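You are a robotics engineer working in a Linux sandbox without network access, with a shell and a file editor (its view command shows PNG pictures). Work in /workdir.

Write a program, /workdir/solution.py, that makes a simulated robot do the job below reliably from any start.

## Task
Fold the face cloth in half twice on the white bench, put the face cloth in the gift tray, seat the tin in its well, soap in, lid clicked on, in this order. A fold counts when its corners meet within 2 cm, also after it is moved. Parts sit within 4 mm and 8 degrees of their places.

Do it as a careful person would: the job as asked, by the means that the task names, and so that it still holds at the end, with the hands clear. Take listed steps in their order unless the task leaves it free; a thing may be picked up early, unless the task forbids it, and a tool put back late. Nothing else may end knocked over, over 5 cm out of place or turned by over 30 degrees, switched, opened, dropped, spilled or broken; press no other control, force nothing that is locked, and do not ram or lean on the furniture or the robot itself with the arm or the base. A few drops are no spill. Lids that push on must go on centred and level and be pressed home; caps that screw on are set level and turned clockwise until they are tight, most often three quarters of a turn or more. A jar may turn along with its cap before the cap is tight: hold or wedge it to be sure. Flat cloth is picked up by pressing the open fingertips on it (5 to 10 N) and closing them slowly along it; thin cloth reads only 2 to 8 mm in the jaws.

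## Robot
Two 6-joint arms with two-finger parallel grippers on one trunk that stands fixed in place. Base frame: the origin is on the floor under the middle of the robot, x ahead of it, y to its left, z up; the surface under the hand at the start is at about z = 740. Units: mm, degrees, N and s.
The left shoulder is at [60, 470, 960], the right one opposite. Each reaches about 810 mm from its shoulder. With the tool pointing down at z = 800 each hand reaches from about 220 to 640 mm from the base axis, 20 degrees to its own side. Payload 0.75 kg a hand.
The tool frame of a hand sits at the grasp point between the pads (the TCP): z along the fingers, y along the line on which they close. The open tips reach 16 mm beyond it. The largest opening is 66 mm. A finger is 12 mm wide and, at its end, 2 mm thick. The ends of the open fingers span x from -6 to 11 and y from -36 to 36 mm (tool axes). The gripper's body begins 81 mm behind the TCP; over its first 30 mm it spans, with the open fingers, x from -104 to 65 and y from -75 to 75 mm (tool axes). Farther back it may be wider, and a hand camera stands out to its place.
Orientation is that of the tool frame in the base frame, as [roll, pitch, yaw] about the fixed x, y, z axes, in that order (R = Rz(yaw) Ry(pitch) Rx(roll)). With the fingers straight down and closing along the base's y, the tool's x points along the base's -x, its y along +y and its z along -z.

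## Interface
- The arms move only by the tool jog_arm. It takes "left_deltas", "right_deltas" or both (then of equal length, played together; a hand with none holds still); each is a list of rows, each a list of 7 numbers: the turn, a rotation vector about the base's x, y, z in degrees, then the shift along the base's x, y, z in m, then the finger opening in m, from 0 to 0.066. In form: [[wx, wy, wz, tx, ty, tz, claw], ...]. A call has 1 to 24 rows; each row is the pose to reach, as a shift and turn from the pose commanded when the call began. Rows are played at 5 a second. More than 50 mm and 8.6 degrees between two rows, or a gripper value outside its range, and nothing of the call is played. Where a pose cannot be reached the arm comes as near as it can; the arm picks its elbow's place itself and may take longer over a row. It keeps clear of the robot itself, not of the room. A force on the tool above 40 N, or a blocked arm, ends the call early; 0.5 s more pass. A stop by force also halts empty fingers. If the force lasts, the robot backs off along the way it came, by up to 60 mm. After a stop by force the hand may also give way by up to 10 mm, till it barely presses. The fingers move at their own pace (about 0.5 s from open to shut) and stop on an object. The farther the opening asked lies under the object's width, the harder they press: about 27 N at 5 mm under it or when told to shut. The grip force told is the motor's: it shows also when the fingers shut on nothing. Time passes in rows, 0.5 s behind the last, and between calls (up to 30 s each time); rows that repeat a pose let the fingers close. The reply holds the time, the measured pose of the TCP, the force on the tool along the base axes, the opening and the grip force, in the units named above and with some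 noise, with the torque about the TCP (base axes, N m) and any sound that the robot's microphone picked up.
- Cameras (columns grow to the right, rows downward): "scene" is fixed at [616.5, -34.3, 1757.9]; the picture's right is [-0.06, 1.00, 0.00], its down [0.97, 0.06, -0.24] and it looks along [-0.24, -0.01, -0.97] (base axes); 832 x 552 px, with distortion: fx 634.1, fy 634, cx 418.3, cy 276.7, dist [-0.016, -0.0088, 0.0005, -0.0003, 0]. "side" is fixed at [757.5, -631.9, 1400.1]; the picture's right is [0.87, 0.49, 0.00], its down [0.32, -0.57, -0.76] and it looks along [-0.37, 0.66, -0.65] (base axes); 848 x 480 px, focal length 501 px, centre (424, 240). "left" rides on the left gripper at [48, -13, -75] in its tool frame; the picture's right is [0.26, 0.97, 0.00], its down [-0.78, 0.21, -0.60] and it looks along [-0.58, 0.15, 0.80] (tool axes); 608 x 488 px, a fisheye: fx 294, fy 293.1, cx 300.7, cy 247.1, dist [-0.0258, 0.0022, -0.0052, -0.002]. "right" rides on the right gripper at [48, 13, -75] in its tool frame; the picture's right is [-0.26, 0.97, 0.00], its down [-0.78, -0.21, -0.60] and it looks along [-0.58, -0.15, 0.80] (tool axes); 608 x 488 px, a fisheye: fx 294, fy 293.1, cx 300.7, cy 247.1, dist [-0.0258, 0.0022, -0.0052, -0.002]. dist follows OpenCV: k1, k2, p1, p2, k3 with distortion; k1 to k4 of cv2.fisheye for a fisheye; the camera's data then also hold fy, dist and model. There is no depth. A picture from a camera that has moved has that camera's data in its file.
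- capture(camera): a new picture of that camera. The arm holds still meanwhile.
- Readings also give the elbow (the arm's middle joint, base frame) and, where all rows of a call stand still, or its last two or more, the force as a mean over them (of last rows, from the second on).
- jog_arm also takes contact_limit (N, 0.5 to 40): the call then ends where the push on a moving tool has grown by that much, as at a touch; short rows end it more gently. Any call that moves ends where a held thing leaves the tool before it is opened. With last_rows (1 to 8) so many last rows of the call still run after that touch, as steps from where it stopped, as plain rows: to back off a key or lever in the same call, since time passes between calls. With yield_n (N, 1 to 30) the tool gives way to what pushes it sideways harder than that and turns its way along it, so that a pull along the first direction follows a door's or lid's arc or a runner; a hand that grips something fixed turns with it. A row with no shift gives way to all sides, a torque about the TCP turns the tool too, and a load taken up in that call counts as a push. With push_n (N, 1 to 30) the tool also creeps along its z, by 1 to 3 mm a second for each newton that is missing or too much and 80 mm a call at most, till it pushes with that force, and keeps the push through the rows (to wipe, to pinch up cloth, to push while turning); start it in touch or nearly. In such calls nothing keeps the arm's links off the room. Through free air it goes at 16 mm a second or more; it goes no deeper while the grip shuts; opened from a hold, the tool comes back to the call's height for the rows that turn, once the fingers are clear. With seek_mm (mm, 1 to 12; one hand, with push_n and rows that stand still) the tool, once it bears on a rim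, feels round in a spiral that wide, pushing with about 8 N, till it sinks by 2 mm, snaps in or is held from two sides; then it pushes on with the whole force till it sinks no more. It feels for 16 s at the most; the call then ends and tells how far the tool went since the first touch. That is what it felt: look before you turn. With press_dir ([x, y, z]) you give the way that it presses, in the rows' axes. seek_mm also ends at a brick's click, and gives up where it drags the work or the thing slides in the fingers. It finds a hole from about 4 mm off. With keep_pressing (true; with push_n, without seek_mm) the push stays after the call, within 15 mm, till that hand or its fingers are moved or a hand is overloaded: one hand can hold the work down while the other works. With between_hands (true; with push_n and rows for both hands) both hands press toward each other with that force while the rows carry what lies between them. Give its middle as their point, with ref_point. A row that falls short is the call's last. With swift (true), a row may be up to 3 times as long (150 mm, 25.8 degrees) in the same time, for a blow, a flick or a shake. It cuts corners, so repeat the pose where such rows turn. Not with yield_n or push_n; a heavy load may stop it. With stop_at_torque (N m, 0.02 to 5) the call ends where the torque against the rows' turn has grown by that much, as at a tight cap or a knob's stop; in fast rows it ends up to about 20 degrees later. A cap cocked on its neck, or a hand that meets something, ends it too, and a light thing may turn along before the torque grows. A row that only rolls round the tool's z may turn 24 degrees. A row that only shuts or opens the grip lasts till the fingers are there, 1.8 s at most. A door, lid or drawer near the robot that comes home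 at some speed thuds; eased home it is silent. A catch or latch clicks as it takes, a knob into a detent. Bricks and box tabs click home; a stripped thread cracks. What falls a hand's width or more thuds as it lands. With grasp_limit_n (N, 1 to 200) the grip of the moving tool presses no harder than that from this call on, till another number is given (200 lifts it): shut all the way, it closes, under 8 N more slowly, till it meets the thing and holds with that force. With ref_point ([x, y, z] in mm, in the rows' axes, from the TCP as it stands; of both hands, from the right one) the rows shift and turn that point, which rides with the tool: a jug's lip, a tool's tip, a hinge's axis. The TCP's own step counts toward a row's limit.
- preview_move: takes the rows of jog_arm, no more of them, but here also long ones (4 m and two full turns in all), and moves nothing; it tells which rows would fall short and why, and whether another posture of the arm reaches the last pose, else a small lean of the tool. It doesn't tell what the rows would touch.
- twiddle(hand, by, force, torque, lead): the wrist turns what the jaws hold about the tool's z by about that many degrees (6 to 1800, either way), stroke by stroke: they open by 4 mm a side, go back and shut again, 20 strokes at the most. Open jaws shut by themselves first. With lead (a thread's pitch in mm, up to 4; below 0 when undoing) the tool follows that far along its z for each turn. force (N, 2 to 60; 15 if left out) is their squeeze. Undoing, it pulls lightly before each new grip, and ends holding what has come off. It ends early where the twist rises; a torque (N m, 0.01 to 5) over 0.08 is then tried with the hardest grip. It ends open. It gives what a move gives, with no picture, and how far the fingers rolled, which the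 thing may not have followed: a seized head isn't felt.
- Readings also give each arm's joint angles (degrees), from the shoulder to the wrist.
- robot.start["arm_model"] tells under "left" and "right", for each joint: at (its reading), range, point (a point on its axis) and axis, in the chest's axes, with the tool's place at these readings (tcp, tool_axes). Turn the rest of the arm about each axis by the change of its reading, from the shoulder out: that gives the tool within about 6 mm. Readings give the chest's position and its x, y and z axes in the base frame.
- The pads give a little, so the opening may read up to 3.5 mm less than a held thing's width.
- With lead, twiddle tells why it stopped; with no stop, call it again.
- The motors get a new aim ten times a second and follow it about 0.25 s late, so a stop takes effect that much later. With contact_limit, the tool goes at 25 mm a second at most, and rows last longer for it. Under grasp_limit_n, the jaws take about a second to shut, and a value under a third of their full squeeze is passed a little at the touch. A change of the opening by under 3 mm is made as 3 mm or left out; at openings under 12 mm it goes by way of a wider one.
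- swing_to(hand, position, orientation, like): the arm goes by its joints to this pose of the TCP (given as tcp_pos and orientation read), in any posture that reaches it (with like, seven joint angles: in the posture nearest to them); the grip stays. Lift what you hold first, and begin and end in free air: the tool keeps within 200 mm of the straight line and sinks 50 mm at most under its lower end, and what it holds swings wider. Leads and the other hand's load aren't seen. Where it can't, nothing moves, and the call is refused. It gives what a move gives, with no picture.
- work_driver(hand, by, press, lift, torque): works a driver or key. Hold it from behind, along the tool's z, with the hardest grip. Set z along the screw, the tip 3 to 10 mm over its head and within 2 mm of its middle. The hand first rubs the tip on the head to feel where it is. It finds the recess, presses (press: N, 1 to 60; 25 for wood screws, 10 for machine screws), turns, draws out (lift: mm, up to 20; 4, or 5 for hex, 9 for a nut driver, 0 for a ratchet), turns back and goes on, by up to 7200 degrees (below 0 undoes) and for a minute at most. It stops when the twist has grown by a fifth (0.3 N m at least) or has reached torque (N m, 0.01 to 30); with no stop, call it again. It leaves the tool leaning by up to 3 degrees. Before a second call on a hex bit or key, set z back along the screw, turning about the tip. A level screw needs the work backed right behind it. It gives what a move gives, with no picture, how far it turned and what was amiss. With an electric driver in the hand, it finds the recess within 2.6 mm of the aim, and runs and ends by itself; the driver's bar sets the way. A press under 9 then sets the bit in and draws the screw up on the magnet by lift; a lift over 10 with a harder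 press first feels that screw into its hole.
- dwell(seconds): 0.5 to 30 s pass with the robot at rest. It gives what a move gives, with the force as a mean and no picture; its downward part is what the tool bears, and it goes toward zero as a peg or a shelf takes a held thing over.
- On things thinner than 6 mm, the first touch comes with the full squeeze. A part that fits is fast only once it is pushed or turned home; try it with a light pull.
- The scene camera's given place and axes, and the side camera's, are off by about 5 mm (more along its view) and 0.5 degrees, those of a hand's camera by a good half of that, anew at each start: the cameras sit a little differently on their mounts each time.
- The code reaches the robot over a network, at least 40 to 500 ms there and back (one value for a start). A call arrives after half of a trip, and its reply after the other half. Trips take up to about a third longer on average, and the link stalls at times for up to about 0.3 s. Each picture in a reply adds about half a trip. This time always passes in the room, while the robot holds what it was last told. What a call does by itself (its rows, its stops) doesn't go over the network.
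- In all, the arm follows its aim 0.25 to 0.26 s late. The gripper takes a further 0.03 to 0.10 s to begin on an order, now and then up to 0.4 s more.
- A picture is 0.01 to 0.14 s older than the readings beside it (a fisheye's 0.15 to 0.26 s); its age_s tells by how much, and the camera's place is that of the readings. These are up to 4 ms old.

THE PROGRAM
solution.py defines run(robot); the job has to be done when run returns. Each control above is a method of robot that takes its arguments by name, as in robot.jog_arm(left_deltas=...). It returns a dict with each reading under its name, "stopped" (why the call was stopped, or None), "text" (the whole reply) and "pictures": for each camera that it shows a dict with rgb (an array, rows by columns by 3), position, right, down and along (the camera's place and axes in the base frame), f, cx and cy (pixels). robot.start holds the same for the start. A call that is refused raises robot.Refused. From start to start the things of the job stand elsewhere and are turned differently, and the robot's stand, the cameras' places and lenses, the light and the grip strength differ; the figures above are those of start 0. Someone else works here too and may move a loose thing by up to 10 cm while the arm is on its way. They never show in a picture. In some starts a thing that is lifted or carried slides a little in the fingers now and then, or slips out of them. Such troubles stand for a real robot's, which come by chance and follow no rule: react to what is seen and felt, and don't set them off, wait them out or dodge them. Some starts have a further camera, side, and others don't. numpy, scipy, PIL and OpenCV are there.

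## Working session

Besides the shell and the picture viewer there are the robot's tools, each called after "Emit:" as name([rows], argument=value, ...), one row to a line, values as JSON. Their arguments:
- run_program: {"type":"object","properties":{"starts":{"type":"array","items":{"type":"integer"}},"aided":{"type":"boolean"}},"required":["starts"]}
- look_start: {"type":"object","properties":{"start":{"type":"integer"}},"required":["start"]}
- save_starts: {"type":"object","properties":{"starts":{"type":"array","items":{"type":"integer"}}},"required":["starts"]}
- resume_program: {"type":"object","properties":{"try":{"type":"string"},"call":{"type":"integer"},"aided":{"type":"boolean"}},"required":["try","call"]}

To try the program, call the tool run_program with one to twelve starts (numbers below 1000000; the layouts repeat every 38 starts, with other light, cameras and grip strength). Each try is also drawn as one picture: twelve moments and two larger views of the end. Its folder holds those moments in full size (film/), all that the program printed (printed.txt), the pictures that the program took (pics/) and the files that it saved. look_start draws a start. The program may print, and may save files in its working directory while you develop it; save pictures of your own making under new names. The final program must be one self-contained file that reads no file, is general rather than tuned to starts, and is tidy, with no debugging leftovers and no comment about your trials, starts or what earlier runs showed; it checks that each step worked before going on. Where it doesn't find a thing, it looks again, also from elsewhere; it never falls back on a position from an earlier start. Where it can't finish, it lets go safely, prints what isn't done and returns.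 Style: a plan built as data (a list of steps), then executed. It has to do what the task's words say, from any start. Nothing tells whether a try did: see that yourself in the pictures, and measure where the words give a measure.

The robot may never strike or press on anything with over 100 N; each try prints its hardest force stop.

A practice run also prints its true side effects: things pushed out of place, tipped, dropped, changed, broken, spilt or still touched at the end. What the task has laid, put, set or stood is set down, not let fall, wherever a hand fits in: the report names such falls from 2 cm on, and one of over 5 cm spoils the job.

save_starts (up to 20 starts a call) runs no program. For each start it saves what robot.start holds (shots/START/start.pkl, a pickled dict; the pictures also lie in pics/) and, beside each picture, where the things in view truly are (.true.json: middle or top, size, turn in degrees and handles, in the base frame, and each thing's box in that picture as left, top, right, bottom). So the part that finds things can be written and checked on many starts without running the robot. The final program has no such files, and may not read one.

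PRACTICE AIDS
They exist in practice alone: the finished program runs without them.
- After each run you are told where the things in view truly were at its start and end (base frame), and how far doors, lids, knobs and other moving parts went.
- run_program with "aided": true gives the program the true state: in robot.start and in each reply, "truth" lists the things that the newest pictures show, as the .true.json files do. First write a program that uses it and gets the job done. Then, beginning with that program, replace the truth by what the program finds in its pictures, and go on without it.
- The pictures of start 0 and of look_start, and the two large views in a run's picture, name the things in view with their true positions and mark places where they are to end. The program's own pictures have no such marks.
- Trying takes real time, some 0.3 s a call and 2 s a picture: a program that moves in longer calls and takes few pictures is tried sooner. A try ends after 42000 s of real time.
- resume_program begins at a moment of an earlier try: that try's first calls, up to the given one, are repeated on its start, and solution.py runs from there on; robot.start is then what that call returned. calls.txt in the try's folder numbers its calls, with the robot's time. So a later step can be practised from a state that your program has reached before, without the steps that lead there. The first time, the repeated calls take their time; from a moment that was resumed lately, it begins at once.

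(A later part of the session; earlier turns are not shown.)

```bash
cd /workdir; ls; ls src dev; wc -l src/*.py
```

```text
__pycache__
dev
pics
runs
shots
solution.py
src
start0
dev:
an1.py
an2.py
build.sh
camerr.py
e1.py
e2.py
e3.py
e4.py
f1.py
fing.py
fing2.py
geo.py
hooks.py
img
kin.py
layouts.txt
ld.py
lib0.py
mont.py
ov.py
pm.py
poseerr.pkl
sheet.py
t1.py
t10.py
t11.py
t12.py
t13.py
t14.py
t15.py
t16.py
t17.py
t18.py
t19.py
t2.py
t20.py
t3.py
t4.py
t5.py
t6.py
t7.py
t8.py
t9.py
tab.py
tray1.py
x1.py
x2.py
x3.py
zoom.py

src:
a_base.py
b_view.py
c_parts.py
d_cloth.py
e_arm.py
f_cal.py
g_fold.py
  108 src/a_base.py
  268 src/b_view.py
  101 src/c_parts.py
   77 src/d_cloth.py
  178 src/e_arm.py
  122 src/f_cal.py
  149 src/g_fold.py
 1003 total
```

```bash
cd /workdir; cat src/a_base.py src/b_view.py
```

```text
"""Folds a face cloth twice, lays it in a gift tray and packs a soap tin beside it.

Lengths are in mm, angles in degrees and forces in N. A pose is a 4 x 4 matrix.
The world frame is the base frame, with its height tied to the bench top.
"""
import copy
from collections import namedtuple

import cv2
import numpy as np

BENCH = 740.0
WORK_AREA = (170.0, 930.0, -620.0, 640.0)   # x from, x to, y from, y to
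UP = np.array([0.0, 0.0, 1.0])
HANDS = ("left", "right")
SIDE = {"left": 1, "right": -1}
EDGE_SLOPE = 0.008                          # least change per pixel that counts as an edge

OPEN = 66.0
FINGERTIPS = (5.5, 0.0, 16.0)               # in the tool frame
WRIST = (0.0, 0.0, -200.0)
REACH = 584.0                               # from shoulder to wrist
PLAY = np.array([0.2, 0.58, 0.44, 0.07, 0.09, 0.12])   # by how much each joint trails its command

# The tray in its own frame: x runs toward the end with the well.
TRAY_HALF = (151.0, 111.0)
TRAY_WALL, TRAY_HEIGHT, TRAY_FLOOR = 6.0, 28.0, 5.0
DIVIDER_X, BLOCK_HEIGHT = 70.0, 15.0
WELL_X, WELL_RADIUS = 112.0, 26.6
COMPARTMENT_X = -37.5
TIN_BORE = 24.7                             # radius
LID_RING = (18.0, 22.0)                     # radii of the gold ring on the lid


class Trouble(Exception):
    """A step did not go as meant and has to be begun anew."""


# ---------------------------------------------------------------- geometry

def unit(vector):
    vector = np.asarray(vector, float)
    return vector / np.linalg.norm(vector, axis=-1, keepdims=True)


def heading(azimuth):
    return np.array([np.cos(np.radians(azimuth)), np.sin(np.radians(azimuth)), 0.0])


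def azimuth_of(vector):
    return float(np.degrees(np.arctan2(vector[1], vector[0])))


def wrapped(angle):
    return (angle + 180.0) % 360.0 - 180.0


def level(point, height):
    return np.array([point[0], point[1], height], float)


def turn(vector):
    return cv2.Rodrigues(np.radians(np.asarray(vector, float)))[0]


def turn_vector(rotation):
    skew = (rotation - rotation.T)[[2, 0, 1], [1, 2, 0]] / 2
    sine = np.linalg.norm(skew)
    return skew * np.degrees(np.arctan2(sine, (np.trace(rotation) - 1) / 2)) / max(sine, 1e-12)


def frame(position=(0, 0, 0), rotation=np.eye(3)):
    pose = np.eye(4)
    pose[:3, :3], pose[:3, 3] = rotation, position
    return pose


def inverse(pose):
    return frame(-pose[:3, 3] @ pose[:3, :3], pose[:3, :3].T)


def place(pose, points):
    return np.asarray(points, float) @ pose[:3, :3].T + pose[:3, 3]


def nudged(pose, step, pivot=None):
    """The pose shifted by step[:3] and turned by step[3:] about the pivot or its own origin."""
    pivot, rotation = pose[:3, 3] if pivot is None else pivot, turn(step[3:])
    return frame(pivot + rotation @ (pose[:3, 3] - pivot) + step[:3], rotation @ pose[:3, :3])


def moved(pose, shift):
    return frame(pose[:3, 3] + shift, pose[:3, :3])


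def step_between(start, end):
    return np.r_[end[:3, 3] - start[:3, 3], turn_vector(end[:3, :3] @ start[:3, :3].T)]


def solve(misfit, guess, spread, scale, rounds=4):
    """Robust least squares for unknowns that are expected within spread of zero."""
    x, spread = np.array(guess, float), np.asarray(spread, float)
    for _ in range(rounds):
        error = misfit(x)
        slopes = np.array([(misfit(x + dx) - error) / 1e-3 for dx in np.eye(len(x)) * 1e-3])
        weighted = slopes / (1 + (error / scale) ** 2)
        x -= np.linalg.solve(weighted @ slopes.T + np.diag(spread ** -2.0), weighted @ error + x / spread ** 2)
    return x


# ---------------------------------------------------------------- pictures

def stated_pose(picture):
    u, _, v = np.linalg.svd(np.array([picture["right"], picture["down"], picture["along"]], float).T)
    return frame(picture["position"], u @ v)


def sample(image, pixels):
    """Image values at fractional pixels, given as an array of rows x columns x 2."""
    return cv2.remap(image, pixels.astype(np.float32), None, cv2.INTER_LINEAR, borderMode=cv2.BORDER_CONSTANT)


class Chart:
    """A grid on a level plane, for looking at a picture as from straight above."""

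    def __init__(self, height, cell, area=WORK_AREA):
        self.cell, self.origin = cell, np.array([area[0], area[2], height])
        x, y = np.meshgrid(np.arange(area[0], area[1], cell), np.arange(area[2], area[3], cell))
        self.points = np.dstack([x, y, np.full_like(x, height)]).astype(float)

    @classmethod
    def around(cls, point, radius, cell):
        return cls(point[2], cell, (point[0] - radius, point[0] + radius, point[1] - radius, point[1] + radius))

    def world(self, cells):
        cells = np.asarray(cells, float)
        return self.origin + self.cell * np.concatenate([cells, 0 * cells[..., :1]], -1)


class View:
    """A picture, its lens and the pose of the camera that took it."""

    def __init__(self, picture, pose):
        self.pose = pose
        self.focal = np.array([picture["f"], picture.get("fy", picture["f"])], float)
        self.centre = np.array([picture["cx"], picture["cy"]], float)
        self.fisheye = picture.get("model") == "fisheye"
        self.dist = np.array(picture.get("dist", [0.0] * 5), float)
        self.rgb = cv2.GaussianBlur(np.asarray(picture["rgb"], np.float32)[..., :3], (0, 0), 0.7)
        self.clear = np.zeros(self.rgb.shape[:2], np.uint8)
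        self.clear[2:-2, 2:-2] = 1
        if self.fisheye:
            rows, columns = np.indices(self.clear.shape)
            self.clear[np.hypot(columns - self.centre[0], rows - self.centre[1]) > self.focal[0]] = 0
        red, green, blue = np.moveaxis((self.rgb + 6) / self.bench_colour(), 2, 0)
        self.warm = (red - blue) / (red + blue)
        self.teal = (green - red) / (green + red)
        self.yellow = (green - blue) / (green + blue)
        self.light = (red + green + blue) / 3
        self.tone = np.sqrt(np.dstack([red, green, blue]))
        self.brown, self.gold, self.green = red - blue, green - blue, green - red
        self.shade = np.sqrt(self.light)
        self.dim = np.minimum(self.rgb.max(2), 110) / 400

    def bench_colour(self):
        colours = sample(self.rgb, self.project(Chart(BENCH, 8.0).points)).reshape(-1, 3)
        colours = colours[colours.min(1) > 0.6 * colours.max(1)]
        if len(colours) < 50:
            return np.full(3, 180.0, np.float32)
        brightness = colours.sum(1)
        return np.median(colours[brightness >= np.median(brightness)], 0) + 6

    def posed(self, pose):
        view = copy.copy(self)
        view.pose = pose
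        return view

    def project(self, points):
        x, y, z = np.moveaxis((np.asarray(points, float) - self.pose[:3, 3]) @ self.pose[:3, :3], -1, 0)
        k = self.dist
        if self.fisheye:
            radius = np.hypot(x, y) + 1e-9
            angle = np.minimum(np.arctan2(radius, z), 1.4)
            a = angle ** 2
            gain = angle * (1 + a * (k[0] + a * (k[1] + a * (k[2] + a * k[3])))) / radius
            x, y = x * gain, y * gain
        else:
            x, y = x / np.maximum(z, 1.0), y / np.maximum(z, 1.0)
            a = x * x + y * y
            b = np.minimum(a, 1.5)
            gain = 1 + b * (k[0] + b * (k[1] + b * k[4]))
            x, y = (x * gain + 2 * k[2] * x * y + k[3] * (a + 2 * x * x),
                    y * gain + 2 * k[3] * x * y + k[2] * (a + 2 * y * y))
        return np.stack([x, y], -1) * self.focal + self.centre

    def hide(self, corners):
        """Marks what the convex body with these corners covers."""
        pixels = self.project(corners[:, None] + np.linspace(0, 1, 3)[:, None, None, None] * (corners - corners[:, None]))
        cv2.fillConvexPoly(self.clear, cv2.convexHull(pixels.reshape(-1, 2).round().astype(np.int32)), 0)

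    def at(self, image, points):
        pixels = self.project(points)
        return sample(image, pixels) if pixels.ndim == 3 else sample(image, pixels.reshape(1, -1, 2))[0]

    def sees(self, points):
        return self.at(self.clear, points) > 0

    def across(self, edge, offsets):
        """Pixels and normals of an edge, and the picture's slope at these offsets from it."""
        pixels = self.project(edge.points)
        along = unit(self.project(edge.points + 0.1 * edge.tangents) - pixels + 1e-12)
        normals = along[:, ::-1] * [-1, 1]
        section = pixels[:, None] + normals[:, None] * offsets[:, None]
        profile = np.mean([sample(getattr(self, edge.channel), section + along[:, None] * k) for k in (-1.5, 0, 1.5)], 0)
        slope = np.gradient(profile, offsets, axis=1)
        if slope.ndim == 3:
            return pixels, normals, np.linalg.norm(slope, axis=2)
        return pixels, normals, edge.sign * slope if edge.sign else np.abs(slope)

    def match(self, edge, reach):
        """For each point of an edge, the strongest slope within reach: its pixel, normal and whether there is one."""
        offsets = np.arange(-reach - 1, reach + 1.1, 0.5)
        pixels, normals, slope = self.across(edge, offsets)
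        inner = slope[:, 1:-1]
        peaks = inner * (inner >= slope[:, :-2]) * (inner >= slope[:, 2:])
        best = 1 + np.argmax(peaks * (1 - 0.6 * (offsets[1:-1] / (reach + 1)) ** 2), 1)
        before, top, after = (slope[np.arange(len(best)), best + k] for k in (-1, 0, 1))
        offset = offsets[best] + 0.25 * np.clip((before - after) / np.minimum(before - 2 * top + after, -1e-9), -1, 1)
        found = pixels + normals * offset[:, None]
        good = (top > EDGE_SLOPE) & (top >= np.maximum(before, after)) & (np.abs(offset) < reach)
        return found, normals, good & (sample(self.clear, found[None])[0] > 0)


# An edge shows in one channel of a view, as a rise (sign 1) or fall (-1) toward its right, or either way (0).
Edge = namedtuple("Edge", "points tangents channel sign")
Fit = namedtuple("Fit", "pose support seen")


def line(start, end, count, channel="tone", sign=0):
    start, end = np.array(start, float), np.array(end, float)
    return Edge(np.linspace(start, end, count), np.tile(unit(end - start), (count, 1)), channel, sign)


def circle(radius, height, channel="tone", sign=0, centre=(0, 0), count=48):
    angles = np.arange(count) * 2 * np.pi / count
    out = np.stack([np.cos(angles), np.sin(angles), 0 * angles], 1)
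    return Edge(out * radius + [*centre, height], np.cross(UP, out), channel, sign)


def posed_edges(view, shape, pose):
    """The shape's edges that show in the view, each in the shape's frame and in the world."""
    return [(edge, edge._replace(points=place(pose, edge.points), tangents=edge.tangents @ pose[:3, :3].T))
            for edge in shape(place(inverse(pose), view.pose[:3, 3]))]


def scan_shape(view, shape, guess, spread, start):
    """Tries many steps from the guess, and returns the one that lays the shape on the most edges."""
    offsets, rows, motions = np.arange(-60.0, 61.0), [], []
    for edge, posed in posed_edges(view, shape, nudged(guess, start)):
        pixels, normals, slope = view.across(posed, offsets)
        free = sample(view.clear, pixels[:, None] + normals[:, None] * offsets[:, None])
        rows.append(np.maximum(slope, 0) / (np.abs(slope) + 2 * EDGE_SLOPE) * free)
        motions.append([((view.project(place(nudged(guess, start + dx), edge.points)) - pixels) * normals).sum(1) / 0.01
                        for dx in np.eye(6) * 0.01])
    table, motion = np.vstack(rows).astype(np.float32), np.hstack(motions)
    random = np.random.default_rng(0)
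    steps = random.normal(size=(6000, 6)) * spread
    for blur, scatter in ((2.0, 0.3), (1.5, 0.15), (1.0, 0.07), (0.7, 0.0)):
        columns = np.clip(np.rint((steps - start) @ motion).astype(int) + 60, 0, 120)
        score = cv2.GaussianBlur(table, (13, 1), blur)[np.arange(len(table)), columns].mean(1)
        best = steps[np.argsort(0.004 * ((steps / spread) ** 2).sum(1) - score)[:60]]
        steps = np.repeat(best, 60, 0) + random.normal(size=(3600, 6)) * spread * scatter
    return best[0]


def fit_shape(views, shape, guess, spread, reaches, pivot=None, start=(0,) * 6):
    """Moves a shape's edges onto those in the views, searching less widely each round.

    shape(eye) lists the edges that show from an eye in the shape's frame. In the result, support is
    the share of the points in sight that lie on an edge, and seen is the share that is in sight.
    """
    x = np.array(start, float)
    for reach in reaches:
        pose, matches, in_sight, total = nudged(guess, x, pivot), [], 0, 0
        for view in views:
            parts = []
            for edge, posed in posed_edges(view, shape, pose):
                found, normals, good = view.match(posed, reach)
                visible = view.sees(posed.points)
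                parts.append(np.hstack([edge.points, found, normals])[good & visible])
                in_sight, total = in_sight + visible.sum(), total + len(visible)
            matches.append((view, *np.hsplit(np.vstack(parts), [3, 5])))

        def misfit(step):
            trial = nudged(guess, step, pivot)
            return np.concatenate([((view.project(place(trial, points)) - found) * normals).sum(1)
                                   for view, points, found, normals in matches])

        x = solve(misfit, x, spread, max(reach / 5, 0.6), rounds=3)
    return Fit(nudged(guess, x, pivot), np.sum(np.abs(misfit(x)) < 0.8) / max(in_sight, 1), in_sight / total)


# ---------------------------------------------------------------- the fingers

def finger_edges(_eye):
    """The outline of the fully open fingers as a hand camera sees it, in the tool frame."""
    outline = (((14.61, 13.85, -14), (9.12, 1.72, 13.6), 20), ((6.67, -0.2, 16), (0.26, -0.2, 16), 5),
               ((-1.99, 0, 13.6), (-14.09, 3.07, -24), 24))
    return [line(*(np.add([start, end], [0, OPEN / 2, 0]) * [1, side, 1]), count, "dim", side)
            for side in (-1, 1) for start, end, count in outline]


def finger_bodies(opening):
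    """Corners of convex bodies that hold the fingers and their knuckles, in the tool frame."""
    blade = [(10, -1.2, 17), (-2.5, -1.2, 17), (10, 2, 17), (-2.5, 2, 17), (22, -1.2, -45), (-24, 3, -45),
             (23, 30, -45), (-24, 30, -45)]
    knuckle = [(21, -1.2, -29), (21, 26, -29), (-24, 3, -45), (-24, 40, -40), (24, -1.2, -70), (24, 45, -70),
               (-40, 3, -70), (-40, 60, -70)]
    return [(np.array(body) + [0, opening / 2, 0]) * [1, side, 1] for body in (blade, knuckle) for side in (-1, 1)]


# ---------------------------------------------------------------- the tray

def tray_outline(eye):
    """The edges between tray and bench, anticlockwise."""
    x, y = TRAY_HALF
    right, left = (0 if side * eye[1] > y else TRAY_HEIGHT for side in (-1, 1))
    closed, low = 0 if eye[0] < -x else TRAY_HEIGHT, 0 if eye[0] > x else BLOCK_HEIGHT
    sides = (((5 - x, -y, right), (x - 5, -y, right), 48), ((x, 12 - y, low), (x, y - 12, low), 34),
             ((x - 5, y, left), (5 - x, y, left), 48), ((-x, y - 5, closed), (-x, 5 - y, closed), 34))
    return [line(*side, "brown", -1) for side in sides]


def tray_edges(eye):
    x, y, top = TRAY_HALF[0] - TRAY_WALL, TRAY_HALF[1] - TRAY_WALL, TRAY_HEIGHT
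    edges = tray_outline(eye) + [circle(WELL_RADIUS, BLOCK_HEIGHT, centre=(WELL_X, 0))]
    edges += [line((at, 5 - y, top), (at, y - 5, top), 30) for at in (-x, DIVIDER_X, DIVIDER_X + TRAY_WALL)]
    for side in (-y, y):
        edges += [line((5 - x, side, top), (DIVIDER_X - 5, side, top), 30), line((82, side, top), (x, side, top), 10)]
    return edges


def search_tray(view, yaws):
    """The place and turn of the wooden rectangle that has bare bench round it."""
    chart = Chart(BENCH + TRAY_HEIGHT / 2, 5.0)
    wood = (view.warm > 0.17) & (view.yellow < 0.33)
    evidence = np.where(wood, 1.0, np.where(view.light > 0.5, -1.0, 0.0)).astype(np.float32) * view.clear
    evidence = view.at(evidence, chart.points)
    grid = Chart.around(np.zeros(3), 220, chart.cell).points
    best = (0.3, None)
    for yaw in yaws:
        beyond = (np.abs(grid @ turn(UP * yaw))[..., :2] - TRAY_HALF).max(2)
        kernel = np.select([beyond < -40, beyond < 0, beyond < 25], [0.3, 1.0, -1.0]).astype(np.float32)
        score = cv2.filter2D(evidence, -1, kernel / np.abs(kernel).sum(), borderType=cv2.BORDER_CONSTANT)
        _, peak, _, cell = cv2.minMaxLoc(score)
        if peak > best[0]:
            best = (peak, frame(level(chart.world(cell), BENCH), turn(UP * yaw)))
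    return best[1]


def fit_tray(views, guess, spread, pivot=None):
    outline = fit_shape(views, tray_outline, guess, spread, (20, 12, 6, 4), pivot)
    start = step_between(*(pose @ frame(place(inverse(guess), guess[:3, 3] if pivot is None else pivot))
                           for pose in (guess, outline.pose)))
    return fit_shape(views, tray_edges, guess, spread, (4, 3, 2), pivot, start)


def find_tray(view, spread, yaw=None):
    """The tray's pose from one view, or None. yaw is its turn where that is roughly known."""
    rough = search_tray(view, range(0, 180, 4) if yaw is None else yaw + np.arange(-32, 33, 4))
    if rough is None:
        return None
    flips = (0, 180) if yaw is None else (0,)
    fit = max((fit_tray([view], rough @ frame(rotation=turn(UP * flip)), spread) for flip in flips),
              key=lambda each: each.support)
    return fit if fit.support > 0.55 and fit.seen > 0.4 else None
```

```bash
cd /workdir; cat src/c_parts.py src/d_cloth.py src/e_arm.py
```

```text
# ---------------------------------------------------------------- the round parts

def drum_outline(eye, radius, height, rounding, channel, sign):
    """The silhouette of an upright drum with rounded edges whose top centre is the origin."""
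    ring = circle(radius - rounding, 0, channel, sign)
    out, sight = unit(ring.points), unit(eye - ring.points + UP * height / 2)
    facing = (out * sight).sum(1, keepdims=True)
    normals = unit(out * np.abs(sight[:, 2:]) - UP * facing)
    points = ring.points - UP * np.where(facing > 0, height - rounding, rounding) + rounding * normals
    edges = [ring._replace(points=points)]
    if np.hypot(*eye[:2]) > 1.5 * radius:
        for side in (-1, 1):
            foot = radius * heading(azimuth_of(eye) + side * np.degrees(np.arccos(radius / np.hypot(*eye[:2]))))
            edges.append(line(*[foot - UP * rounding, foot - UP * (height - rounding)][::-side], 5, channel, sign))
    return edges


def tin_edges(eye):
    return [circle(TIN_BORE, 0, "shade", 1, count=72)] + drum_outline(eye, TIN.radius, TIN.height, 0.3, "tone", 0)


def soap_edges(eye):
    return drum_outline(eye, SOAP.radius, SOAP.height, 3.0, "gold", -1)


def lid_edges(eye):
    ring = [circle(LID_RING[0], 0, "gold", 1), circle(LID_RING[1], 0, "gold", -1)]
    return ring + drum_outline(eye, LID.radius, LID.height, 0.5, "tone", 0)


def band(cell, inner, outer):
    """A kernel that averages over a ring, and the outward direction in each of its cells."""
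    x, y = np.meshgrid(*[np.arange(-int(40 / cell), int(40 / cell) + 1) * cell] * 2)
    ring = ((np.hypot(x, y) >= inner) & (np.hypot(x, y) <= outer)).astype(np.float32)
    return ring / ring.sum(), np.arctan2(y, x).astype(np.float32)


def ring_mean(image, cell, inner, outer):
    return cv2.filter2D(image.astype(np.float32), -1, band(cell, inner, outer)[0])


def soap_evidence(view, chart):
    gold = np.clip((view.at(view.yellow * view.clear, chart.points) - 0.19) / 0.07, 0, 1)
    return ring_mean(gold, chart.cell, 0, 18) - ring_mean(gold, chart.cell, 28, 36)


def lid_evidence(view, chart):
    gold = np.clip(view.at(view.yellow * view.clear, chart.points) / 0.12, 0, 1)
    inside = ring_mean(gold, chart.cell, 0, 13) + ring_mean(view.at(view.light, chart.points) < 0.4, chart.cell, 0, 22)
    return 1.3 * (ring_mean(gold, chart.cell, 17.5, 22) - inside - 0.5 * ring_mean(gold, chart.cell, 25, 27))


def tin_evidence(view, chart):
    shade, clear = view.at(view.shade, chart.points), cv2.erode(view.at(view.clear, chart.points), np.ones((5, 5)))
    slope_y, slope_x = np.gradient(cv2.GaussianBlur(shade, (0, 0), 0.8), chart.cell)
    size = (slope_x ** 2 + slope_y ** 2 + 0.006 ** 2) / np.maximum(clear, 1e-6)
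    kernel, outward = band(chart.cell, TIN.radius - 3, TIN.radius + 1)
    round_edge = (cv2.filter2D(((slope_x ** 2 - slope_y ** 2) / size).astype(np.float32), -1, kernel * np.cos(2 * outward))
                  + cv2.filter2D((2 * slope_x * slope_y / size).astype(np.float32), -1, kernel * np.sin(2 * outward)))
    not_metal = (view.at(view.yellow, chart.points) > 0.08) | (view.at(view.teal, chart.points) > 0.2) | (shade < 0.55)
    return 1.3 * round_edge - 2 * ring_mean(not_metal, chart.cell, 0, 22)


# A part's frame lies at the middle of its top. depth is how far below that the fingertips take it.
Part = namedtuple("Part", "name radius height depth squeeze evidence edges")
TIN = Part("tin", 26.0, 28.0, 13.0, 14.0, tin_evidence, tin_edges)
SOAP = Part("soap", 22.0, 24.0, 11.0, 10.0, soap_evidence, soap_edges)
LID = Part("lid", 28.0, 13.0, 9.5, 18.0, lid_evidence, lid_edges)


def spots(view, part, chart, most=3):
    """The likeliest places of a part's top, best first."""
    evidence, found = part.evidence(view, chart), []
    while len(found) < most:
        _, peak, _, cell = cv2.minMaxLoc(evidence)
        if peak < 0.25:
            break
        found.append(chart.world(cell))
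        cv2.circle(evidence, cell, int(12 / chart.cell), 0, -1)
    return found


def fit_part(view, part, guess, spread):
    step = np.zeros(6)
    for _ in range(2):
        step = scan_shape(view, part.edges, guess, np.asarray(spread, float), step)
    return fit_shape([view], part.edges, guess, spread, (3, 2, 2), start=step)


def find_part(view, part, near, radius):
    """The best fit of a part that stands about upright within radius of a point, or None."""
    fits = [fit_part(view, part, frame(spot), [3, 3, 2.5, 7, 7, 0.01])
            for spot in spots(view, part, Chart.around(near, radius + 40, 1.0))]
    fit = max((each for each in fits if each.seen > 0.6), key=lambda each: each.support, default=None)
    return fit if fit and fit.support > 0.5 else None


def tilt_of(pose):
    return float(np.degrees(np.arccos(np.clip(pose[2, 2], -1, 1))))


# ---------------------------------------------------------------- the cloth and the bench

def cloth_mask(view, points):
    """Which of the points the cloth covers in the view."""
    teal, green = (view.at(image, points) for image in (view.teal, view.green))
    sure = (teal > 0.2) & view.sees(points)
    if sure.sum() < 50:
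        return np.zeros_like(sure)
    return ((teal > 0.8 * np.median(teal[sure])) | (green > 0.5 * np.median(green[sure]))) & view.sees(points)


def cloth_outline(view, height=3.0):
    """Points round the largest teal patch, anticlockwise and about 1 mm apart, or None."""
    chart = Chart(BENCH + height, 1.0)
    patch = cv2.morphologyEx(cloth_mask(view, chart.points).astype(np.uint8), cv2.MORPH_OPEN, np.ones((3, 3)))
    contour = max(cv2.findContours(patch, cv2.RETR_EXTERNAL, cv2.CHAIN_APPROX_NONE)[0], key=cv2.contourArea, default=None)
    return chart.world(contour[::-1, 0]) if contour is not None and cv2.contourArea(contour) > 3000 else None


def cloth_end(view, point, outward, lanes):
    """How far beyond the point the cloth ends, on lines that lie these distances to its left. None where that is hidden."""
    along = np.arange(-50.0, 60.0, 0.5)
    points = point + np.cross(UP, outward) * np.asarray(lanes, float)[:, None, None] + outward * along[:, None]
    cloth, bare = cloth_mask(view, points), view.sees(points) & (view.at(view.light, points) > 0.45)
    last = len(along) - 1 - np.argmax(cloth[:, ::-1], 1)
    ends = [along[k] for lane, k in enumerate(last) if 4 < k < len(along) - 12 and cloth[lane, k - 4] and bare[lane, k + 10]]
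    return float(np.median(ends)) if len(ends) >= 3 else None


def outline_edge(outline, stride=8):
    tangents = unit(np.roll(outline, -4, 0) - np.roll(outline, 4, 0) + 1e-9)
    return Edge(outline[::stride], tangents[::stride], "green", -1)


def area_of(outline):
    return cv2.contourArea(outline[:, :2].astype(np.float32))


def corners_of(outline, azimuth=None):
    """The near left, near right, far right and far left corner of an outline that is about square to the azimuth."""
    if azimuth is None:
        azimuth = (cv2.minAreaRect(outline[:, :2].astype(np.float32))[2] + 45) % 90 - 45
    corners = []
    for diagonal in (135, -135, -45, 45):
        index = np.argmax(outline @ heading(azimuth + diagonal))
        sides = [cv2.fitLine(outline[(index + way * np.arange(8, 40)) % len(outline), :2].astype(np.float32),
                             cv2.DIST_HUBER, 0, 0.01, 0.01).ravel() for way in (-1, 1)]
        normals = np.array([[-side[1], side[0]] for side in sides], float)
        crossing = np.linalg.lstsq(normals, [normal @ side[2:] for normal, side in zip(normals, sides)], rcond=None)[0]
        sharp = np.linalg.norm(crossing - outline[index, :2]) < 10
        corners.append(level(crossing, outline[index, 2]) if sharp else outline[index])
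    return np.array(corners)


def bench_edges(view, inside):
    """The x of the bench's near edge and the y of its right edge, given points that lie on the bench."""
    chart = Chart(BENCH, 2.0)
    light, seen = view.at(view.light, chart.points), view.sees(chart.points)
    found = []
    for axis in (0, 1):
        places = chart.points[0, :, 0] if axis == 0 else chart.points[:, 0, 1]
        before, after = (np.roll(light, shift, 1 - axis) for shift in (1, -1))
        rise = np.clip(after - before - 0.02, 0, 0.15) * np.roll(seen, 5, 1 - axis) * (np.roll(light, -4, 1 - axis) > 0.6)
        length = rise.sum(axis) / 0.15 * chart.cell * (places < inside[:, axis].min() - 3) * (places > places[5])
        found.append(places[np.argmax(length)] if length.max() > 100 else inside[:, axis].min())
    return found


def clutter(view):
    """Points of the bench plane that are covered by something other than the cloth."""
    chart = Chart(BENCH, 3.0)
    light, yellow, teal = (view.at(image, chart.points) for image in (view.light, view.yellow, view.teal))
    near_cloth = cv2.dilate((teal > 0.1).astype(np.uint8), np.ones((7, 7))) > 0
    covered = ((light < 0.58) | (yellow > 0.08)) & ~near_cloth & view.sees(chart.points)
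    return chart.points[cv2.morphologyEx(covered.astype(np.uint8), cv2.MORPH_OPEN, np.ones((2, 2))) > 0]


# ---------------------------------------------------------------- the arms

def tool_pose(target, azimuth, lean=0.0, roll=0.0, point=(0, 0, 0)):
    """Puts a point of the tool frame on the target, with the hand facing the azimuth.

    lean swings the fingertips forward about the line on which they close, roll swings them to the left.
    """
    rotation = turn(UP * azimuth) @ turn([roll, 0, 0]) @ turn([0, -lean, 0]) @ np.diag([-1.0, 1.0, -1.0])
    return frame(target - rotation @ np.asarray(point, float), rotation)


def waypoints(start, goals, step, swing):
    """Poses of each hand in equally many even steps from start through the goals."""
    poses = {hand: [] for hand in goals}
    for ends in zip(*goals.values()):
        ends = dict(zip(goals, ends))
        gaps = {hand: step_between(start[hand], ends[hand]) for hand in goals}
        count = int(max(max(np.linalg.norm(gap[:3]) / step, np.linalg.norm(gap[3:]) / swing) for gap in gaps.values())) + 1
        for hand in goals:
            poses[hand] += [nudged(start[hand], gaps[hand] * (k + 1) / count) for k in range(count)]
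        start = ends
    return poses


class Arm:
    """An arm's joints, with what is learnt about where its tool and camera truly are."""

    def __init__(self, hand, start):
        model = start["arm_model"][hand]
        chest = frame(start["chest position"], np.array(start["chest axes"], float).T)
        self.hand = hand
        self.moving = [i for i, axis in enumerate(model["axis"]) if np.any(axis)]
        self.rest = np.array(model["at"], float)[self.moving]
        self.limits = np.array(model["range"], float)[self.moving]
        self.points = place(chest, model["point"])[self.moving]
        self.axes = unit(np.array(model["axis"], float)[self.moving]) @ chest[:3, :3].T
        u, _, v = np.linalg.svd(np.array(model["tool_axes"], float).T)
        self.rest_pose = chest @ frame(model["tcp"], u @ v)
        self.shoulder = self.points[1]
        self.offsets, self.shift, self.lead = np.zeros(6), np.zeros(3), np.zeros(6)
        self.read(start)
        self.opening = self.width
        self.stated_mount = self.mount = inverse(self.forward(self.joints)[0]) @ stated_pose(start["pictures"][hand])

    def read(self, reply):
        self.joints = np.array(reply[self.hand + "_joint angles"], float)[self.moving]
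        self.width = float(reply[self.hand + "_grip_width"])
        self.force = np.array(reply[self.hand + "_force"], float)
        roll, pitch, yaw = reply[self.hand + "_orientation"]
        stated = frame(reply[self.hand + "_tcp_pos"], turn([0, 0, yaw]) @ turn([0, pitch, 0]) @ turn([roll, 0, 0]))
        self.joints = self.backward(stated, self.joints)

    def forward(self, joints):
        """The tool pose by the arm's model, and its change per degree of each joint."""
        chain, axes, points = np.eye(4), [], []
        for axis, point, angle in zip(self.axes, self.points, joints - self.rest):
            axes.append(chain[:3, :3] @ axis)
            points.append(place(chain, point))
            rotation = turn(axis * angle)
            chain = chain @ frame(point - rotation @ point, rotation)
        pose = chain @ self.rest_pose
        return pose, np.hstack([np.radians(np.cross(axes, pose[:3, 3] - points)), axes]).T

    def backward(self, pose, joints):
        for _ in range(25):
            reached, slopes = self.forward(joints)
            gap = step_between(reached, pose)
            if np.abs(gap).max() < 0.005:
                break
            joints = joints + np.clip(np.linalg.solve(slopes.T @ slopes + 1e-3 * np.eye(6), slopes.T @ gap), -15, 15)
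        return joints

    def true_pose(self, joints):
        return moved(self.forward(joints + self.offsets)[0], self.shift)

    @property
    def pose(self):
        return self.true_pose(self.joints)

    def reaches(self, pose, spare=0.0):
        return np.linalg.norm(place(pose, WRIST) - self.shoulder) <= REACH - spare

    def toward(self, point):
        return azimuth_of(point - self.shoulder)

    def least_lean(self, poses_at, least=0, most=45):
        """The smallest lean at which all the poses that poses_at(lean) lists are within reach."""
        for lean in range(least, most + 1):
            if all(self.reaches(pose) for pose in poses_at(lean)):
                return lean
        raise Trouble("out of the %s hand's reach" % self.hand)

    def commands(self, poses):
        """For each true pose: the command that leads every joint by its play, the joints and that lead."""
        joints, lead, plan = self.joints, self.lead, []
        for pose in poses:
            goal = self.backward(moved(pose, -self.shift), joints + self.offsets) - self.offsets
            joints, lead = goal, np.clip(lead + 12 * (goal - joints), -PLAY, PLAY)
            plan.append((self.forward(joints + lead)[0], joints, lead))
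        return plan


class Rig:
    """The robot, moved and seen through in the true world frame."""

    def __init__(self, robot):
        self.robot = robot
        self.arms = {hand: Arm(hand, robot.start) for hand in HANDS}
        self.left, self.right = self.arms["left"], self.arms["right"]
        self.fixed = {name: stated_pose(picture) for name, picture in robot.start["pictures"].items() if name not in HANDS}

    def jog(self, rows, **options):
        try:
            reply = self.robot.jog_arm(**{hand + "_deltas": rows[hand] for hand in rows}, **options)
        except self.robot.Refused as refusal:
            raise Trouble("move refused: %s" % refusal)
        for arm in self.arms.values():
            arm.read(reply)
        for hand in rows:
            self.arms[hand].opening = rows[hand][-1][6] * 1000
        return reply

    def follow(self, goals, step=34.0, opening=None, hold=0, **options):
        """Takes the hands through their lists of poses. Only a move with a contact limit may end early."""
        poses = waypoints({hand: self.arms[hand].pose for hand in goals}, goals, step, 6.5)
        count = len(next(iter(poses.values())))
        plans = {hand: self.arms[hand].commands(poses[hand]) for hand in goals}
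        before = {hand: self.arms[hand].forward(self.arms[hand].joints + self.arms[hand].lead)[0] for hand in goals}
        commands = waypoints(before, {hand: [entry[0] for entry in plans[hand]] for hand in goals}, 49.0, 8.4)
        for hand in goals:
            commands[hand] += commands[hand][-1:] * hold
        total = len(next(iter(commands.values())))
        for first in range(0, total, 24):
            rows = {}
            for hand in goals:
                claw = (self.arms[hand].opening if opening is None else opening) / 1000
                steps = [step_between(before[hand], pose) for pose in commands[hand][first:first + 24]]
                rows[hand] = [[*map(float, gap[3:]), *map(float, gap[:3] / 1000), float(claw)] for gap in steps]
                before[hand] = commands[hand][first:first + 24][-1]
            reply = self.jog(rows, **options)
            if reply["stopped"]:
                break
        for hand in goals:
            _, joints, lead = plans[hand][count - 1]
            arm = self.arms[hand]
            arm.lead = np.clip(lead + (0 if reply["stopped"] else joints - arm.joints), -PLAY, PLAY)
        if reply["stopped"] and "contact_limit" not in options:
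            raise Trouble("move stopped: %s" % reply["stopped"])
        return reply

    def go(self, goals, within=3.0, tries=5, **options):
        """Follows the poses, then corrects until the hands are that close to the last ones."""
        self.follow(goals, **options)
        for _ in range(tries):
            off = {hand: poses[-1:] for hand, poses in goals.items() if self.distance(hand, poses[-1]) > within}
            if not off:
                return
            self.follow(off, hold=1)

    def distance(self, hand, pose):
        gap = step_between(self.arms[hand].pose, pose)
        return max(np.linalg.norm(gap[:3]), np.linalg.norm(gap[3:]))

    def grip(self, hands, opening, rows=2, **options):
        return self.jog({hand: [[0.0] * 6 + [opening / 1000]] * rows for hand in hands}, **options)

    def look(self, camera, mask=True):
        picture = self.robot.capture(camera=camera)["pictures"][camera]
        if camera not in HANDS:
            return View(picture, self.fixed[camera])
        arm = self.arms[camera]
        arm.joints = arm.backward(stated_pose(picture) @ inverse(arm.stated_mount), arm.joints)
        view = View(picture, arm.pose @ arm.mount)
        for body in finger_bodies(arm.width) if mask else ():
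            view.hide(place(arm.pose, body))
        return view
```

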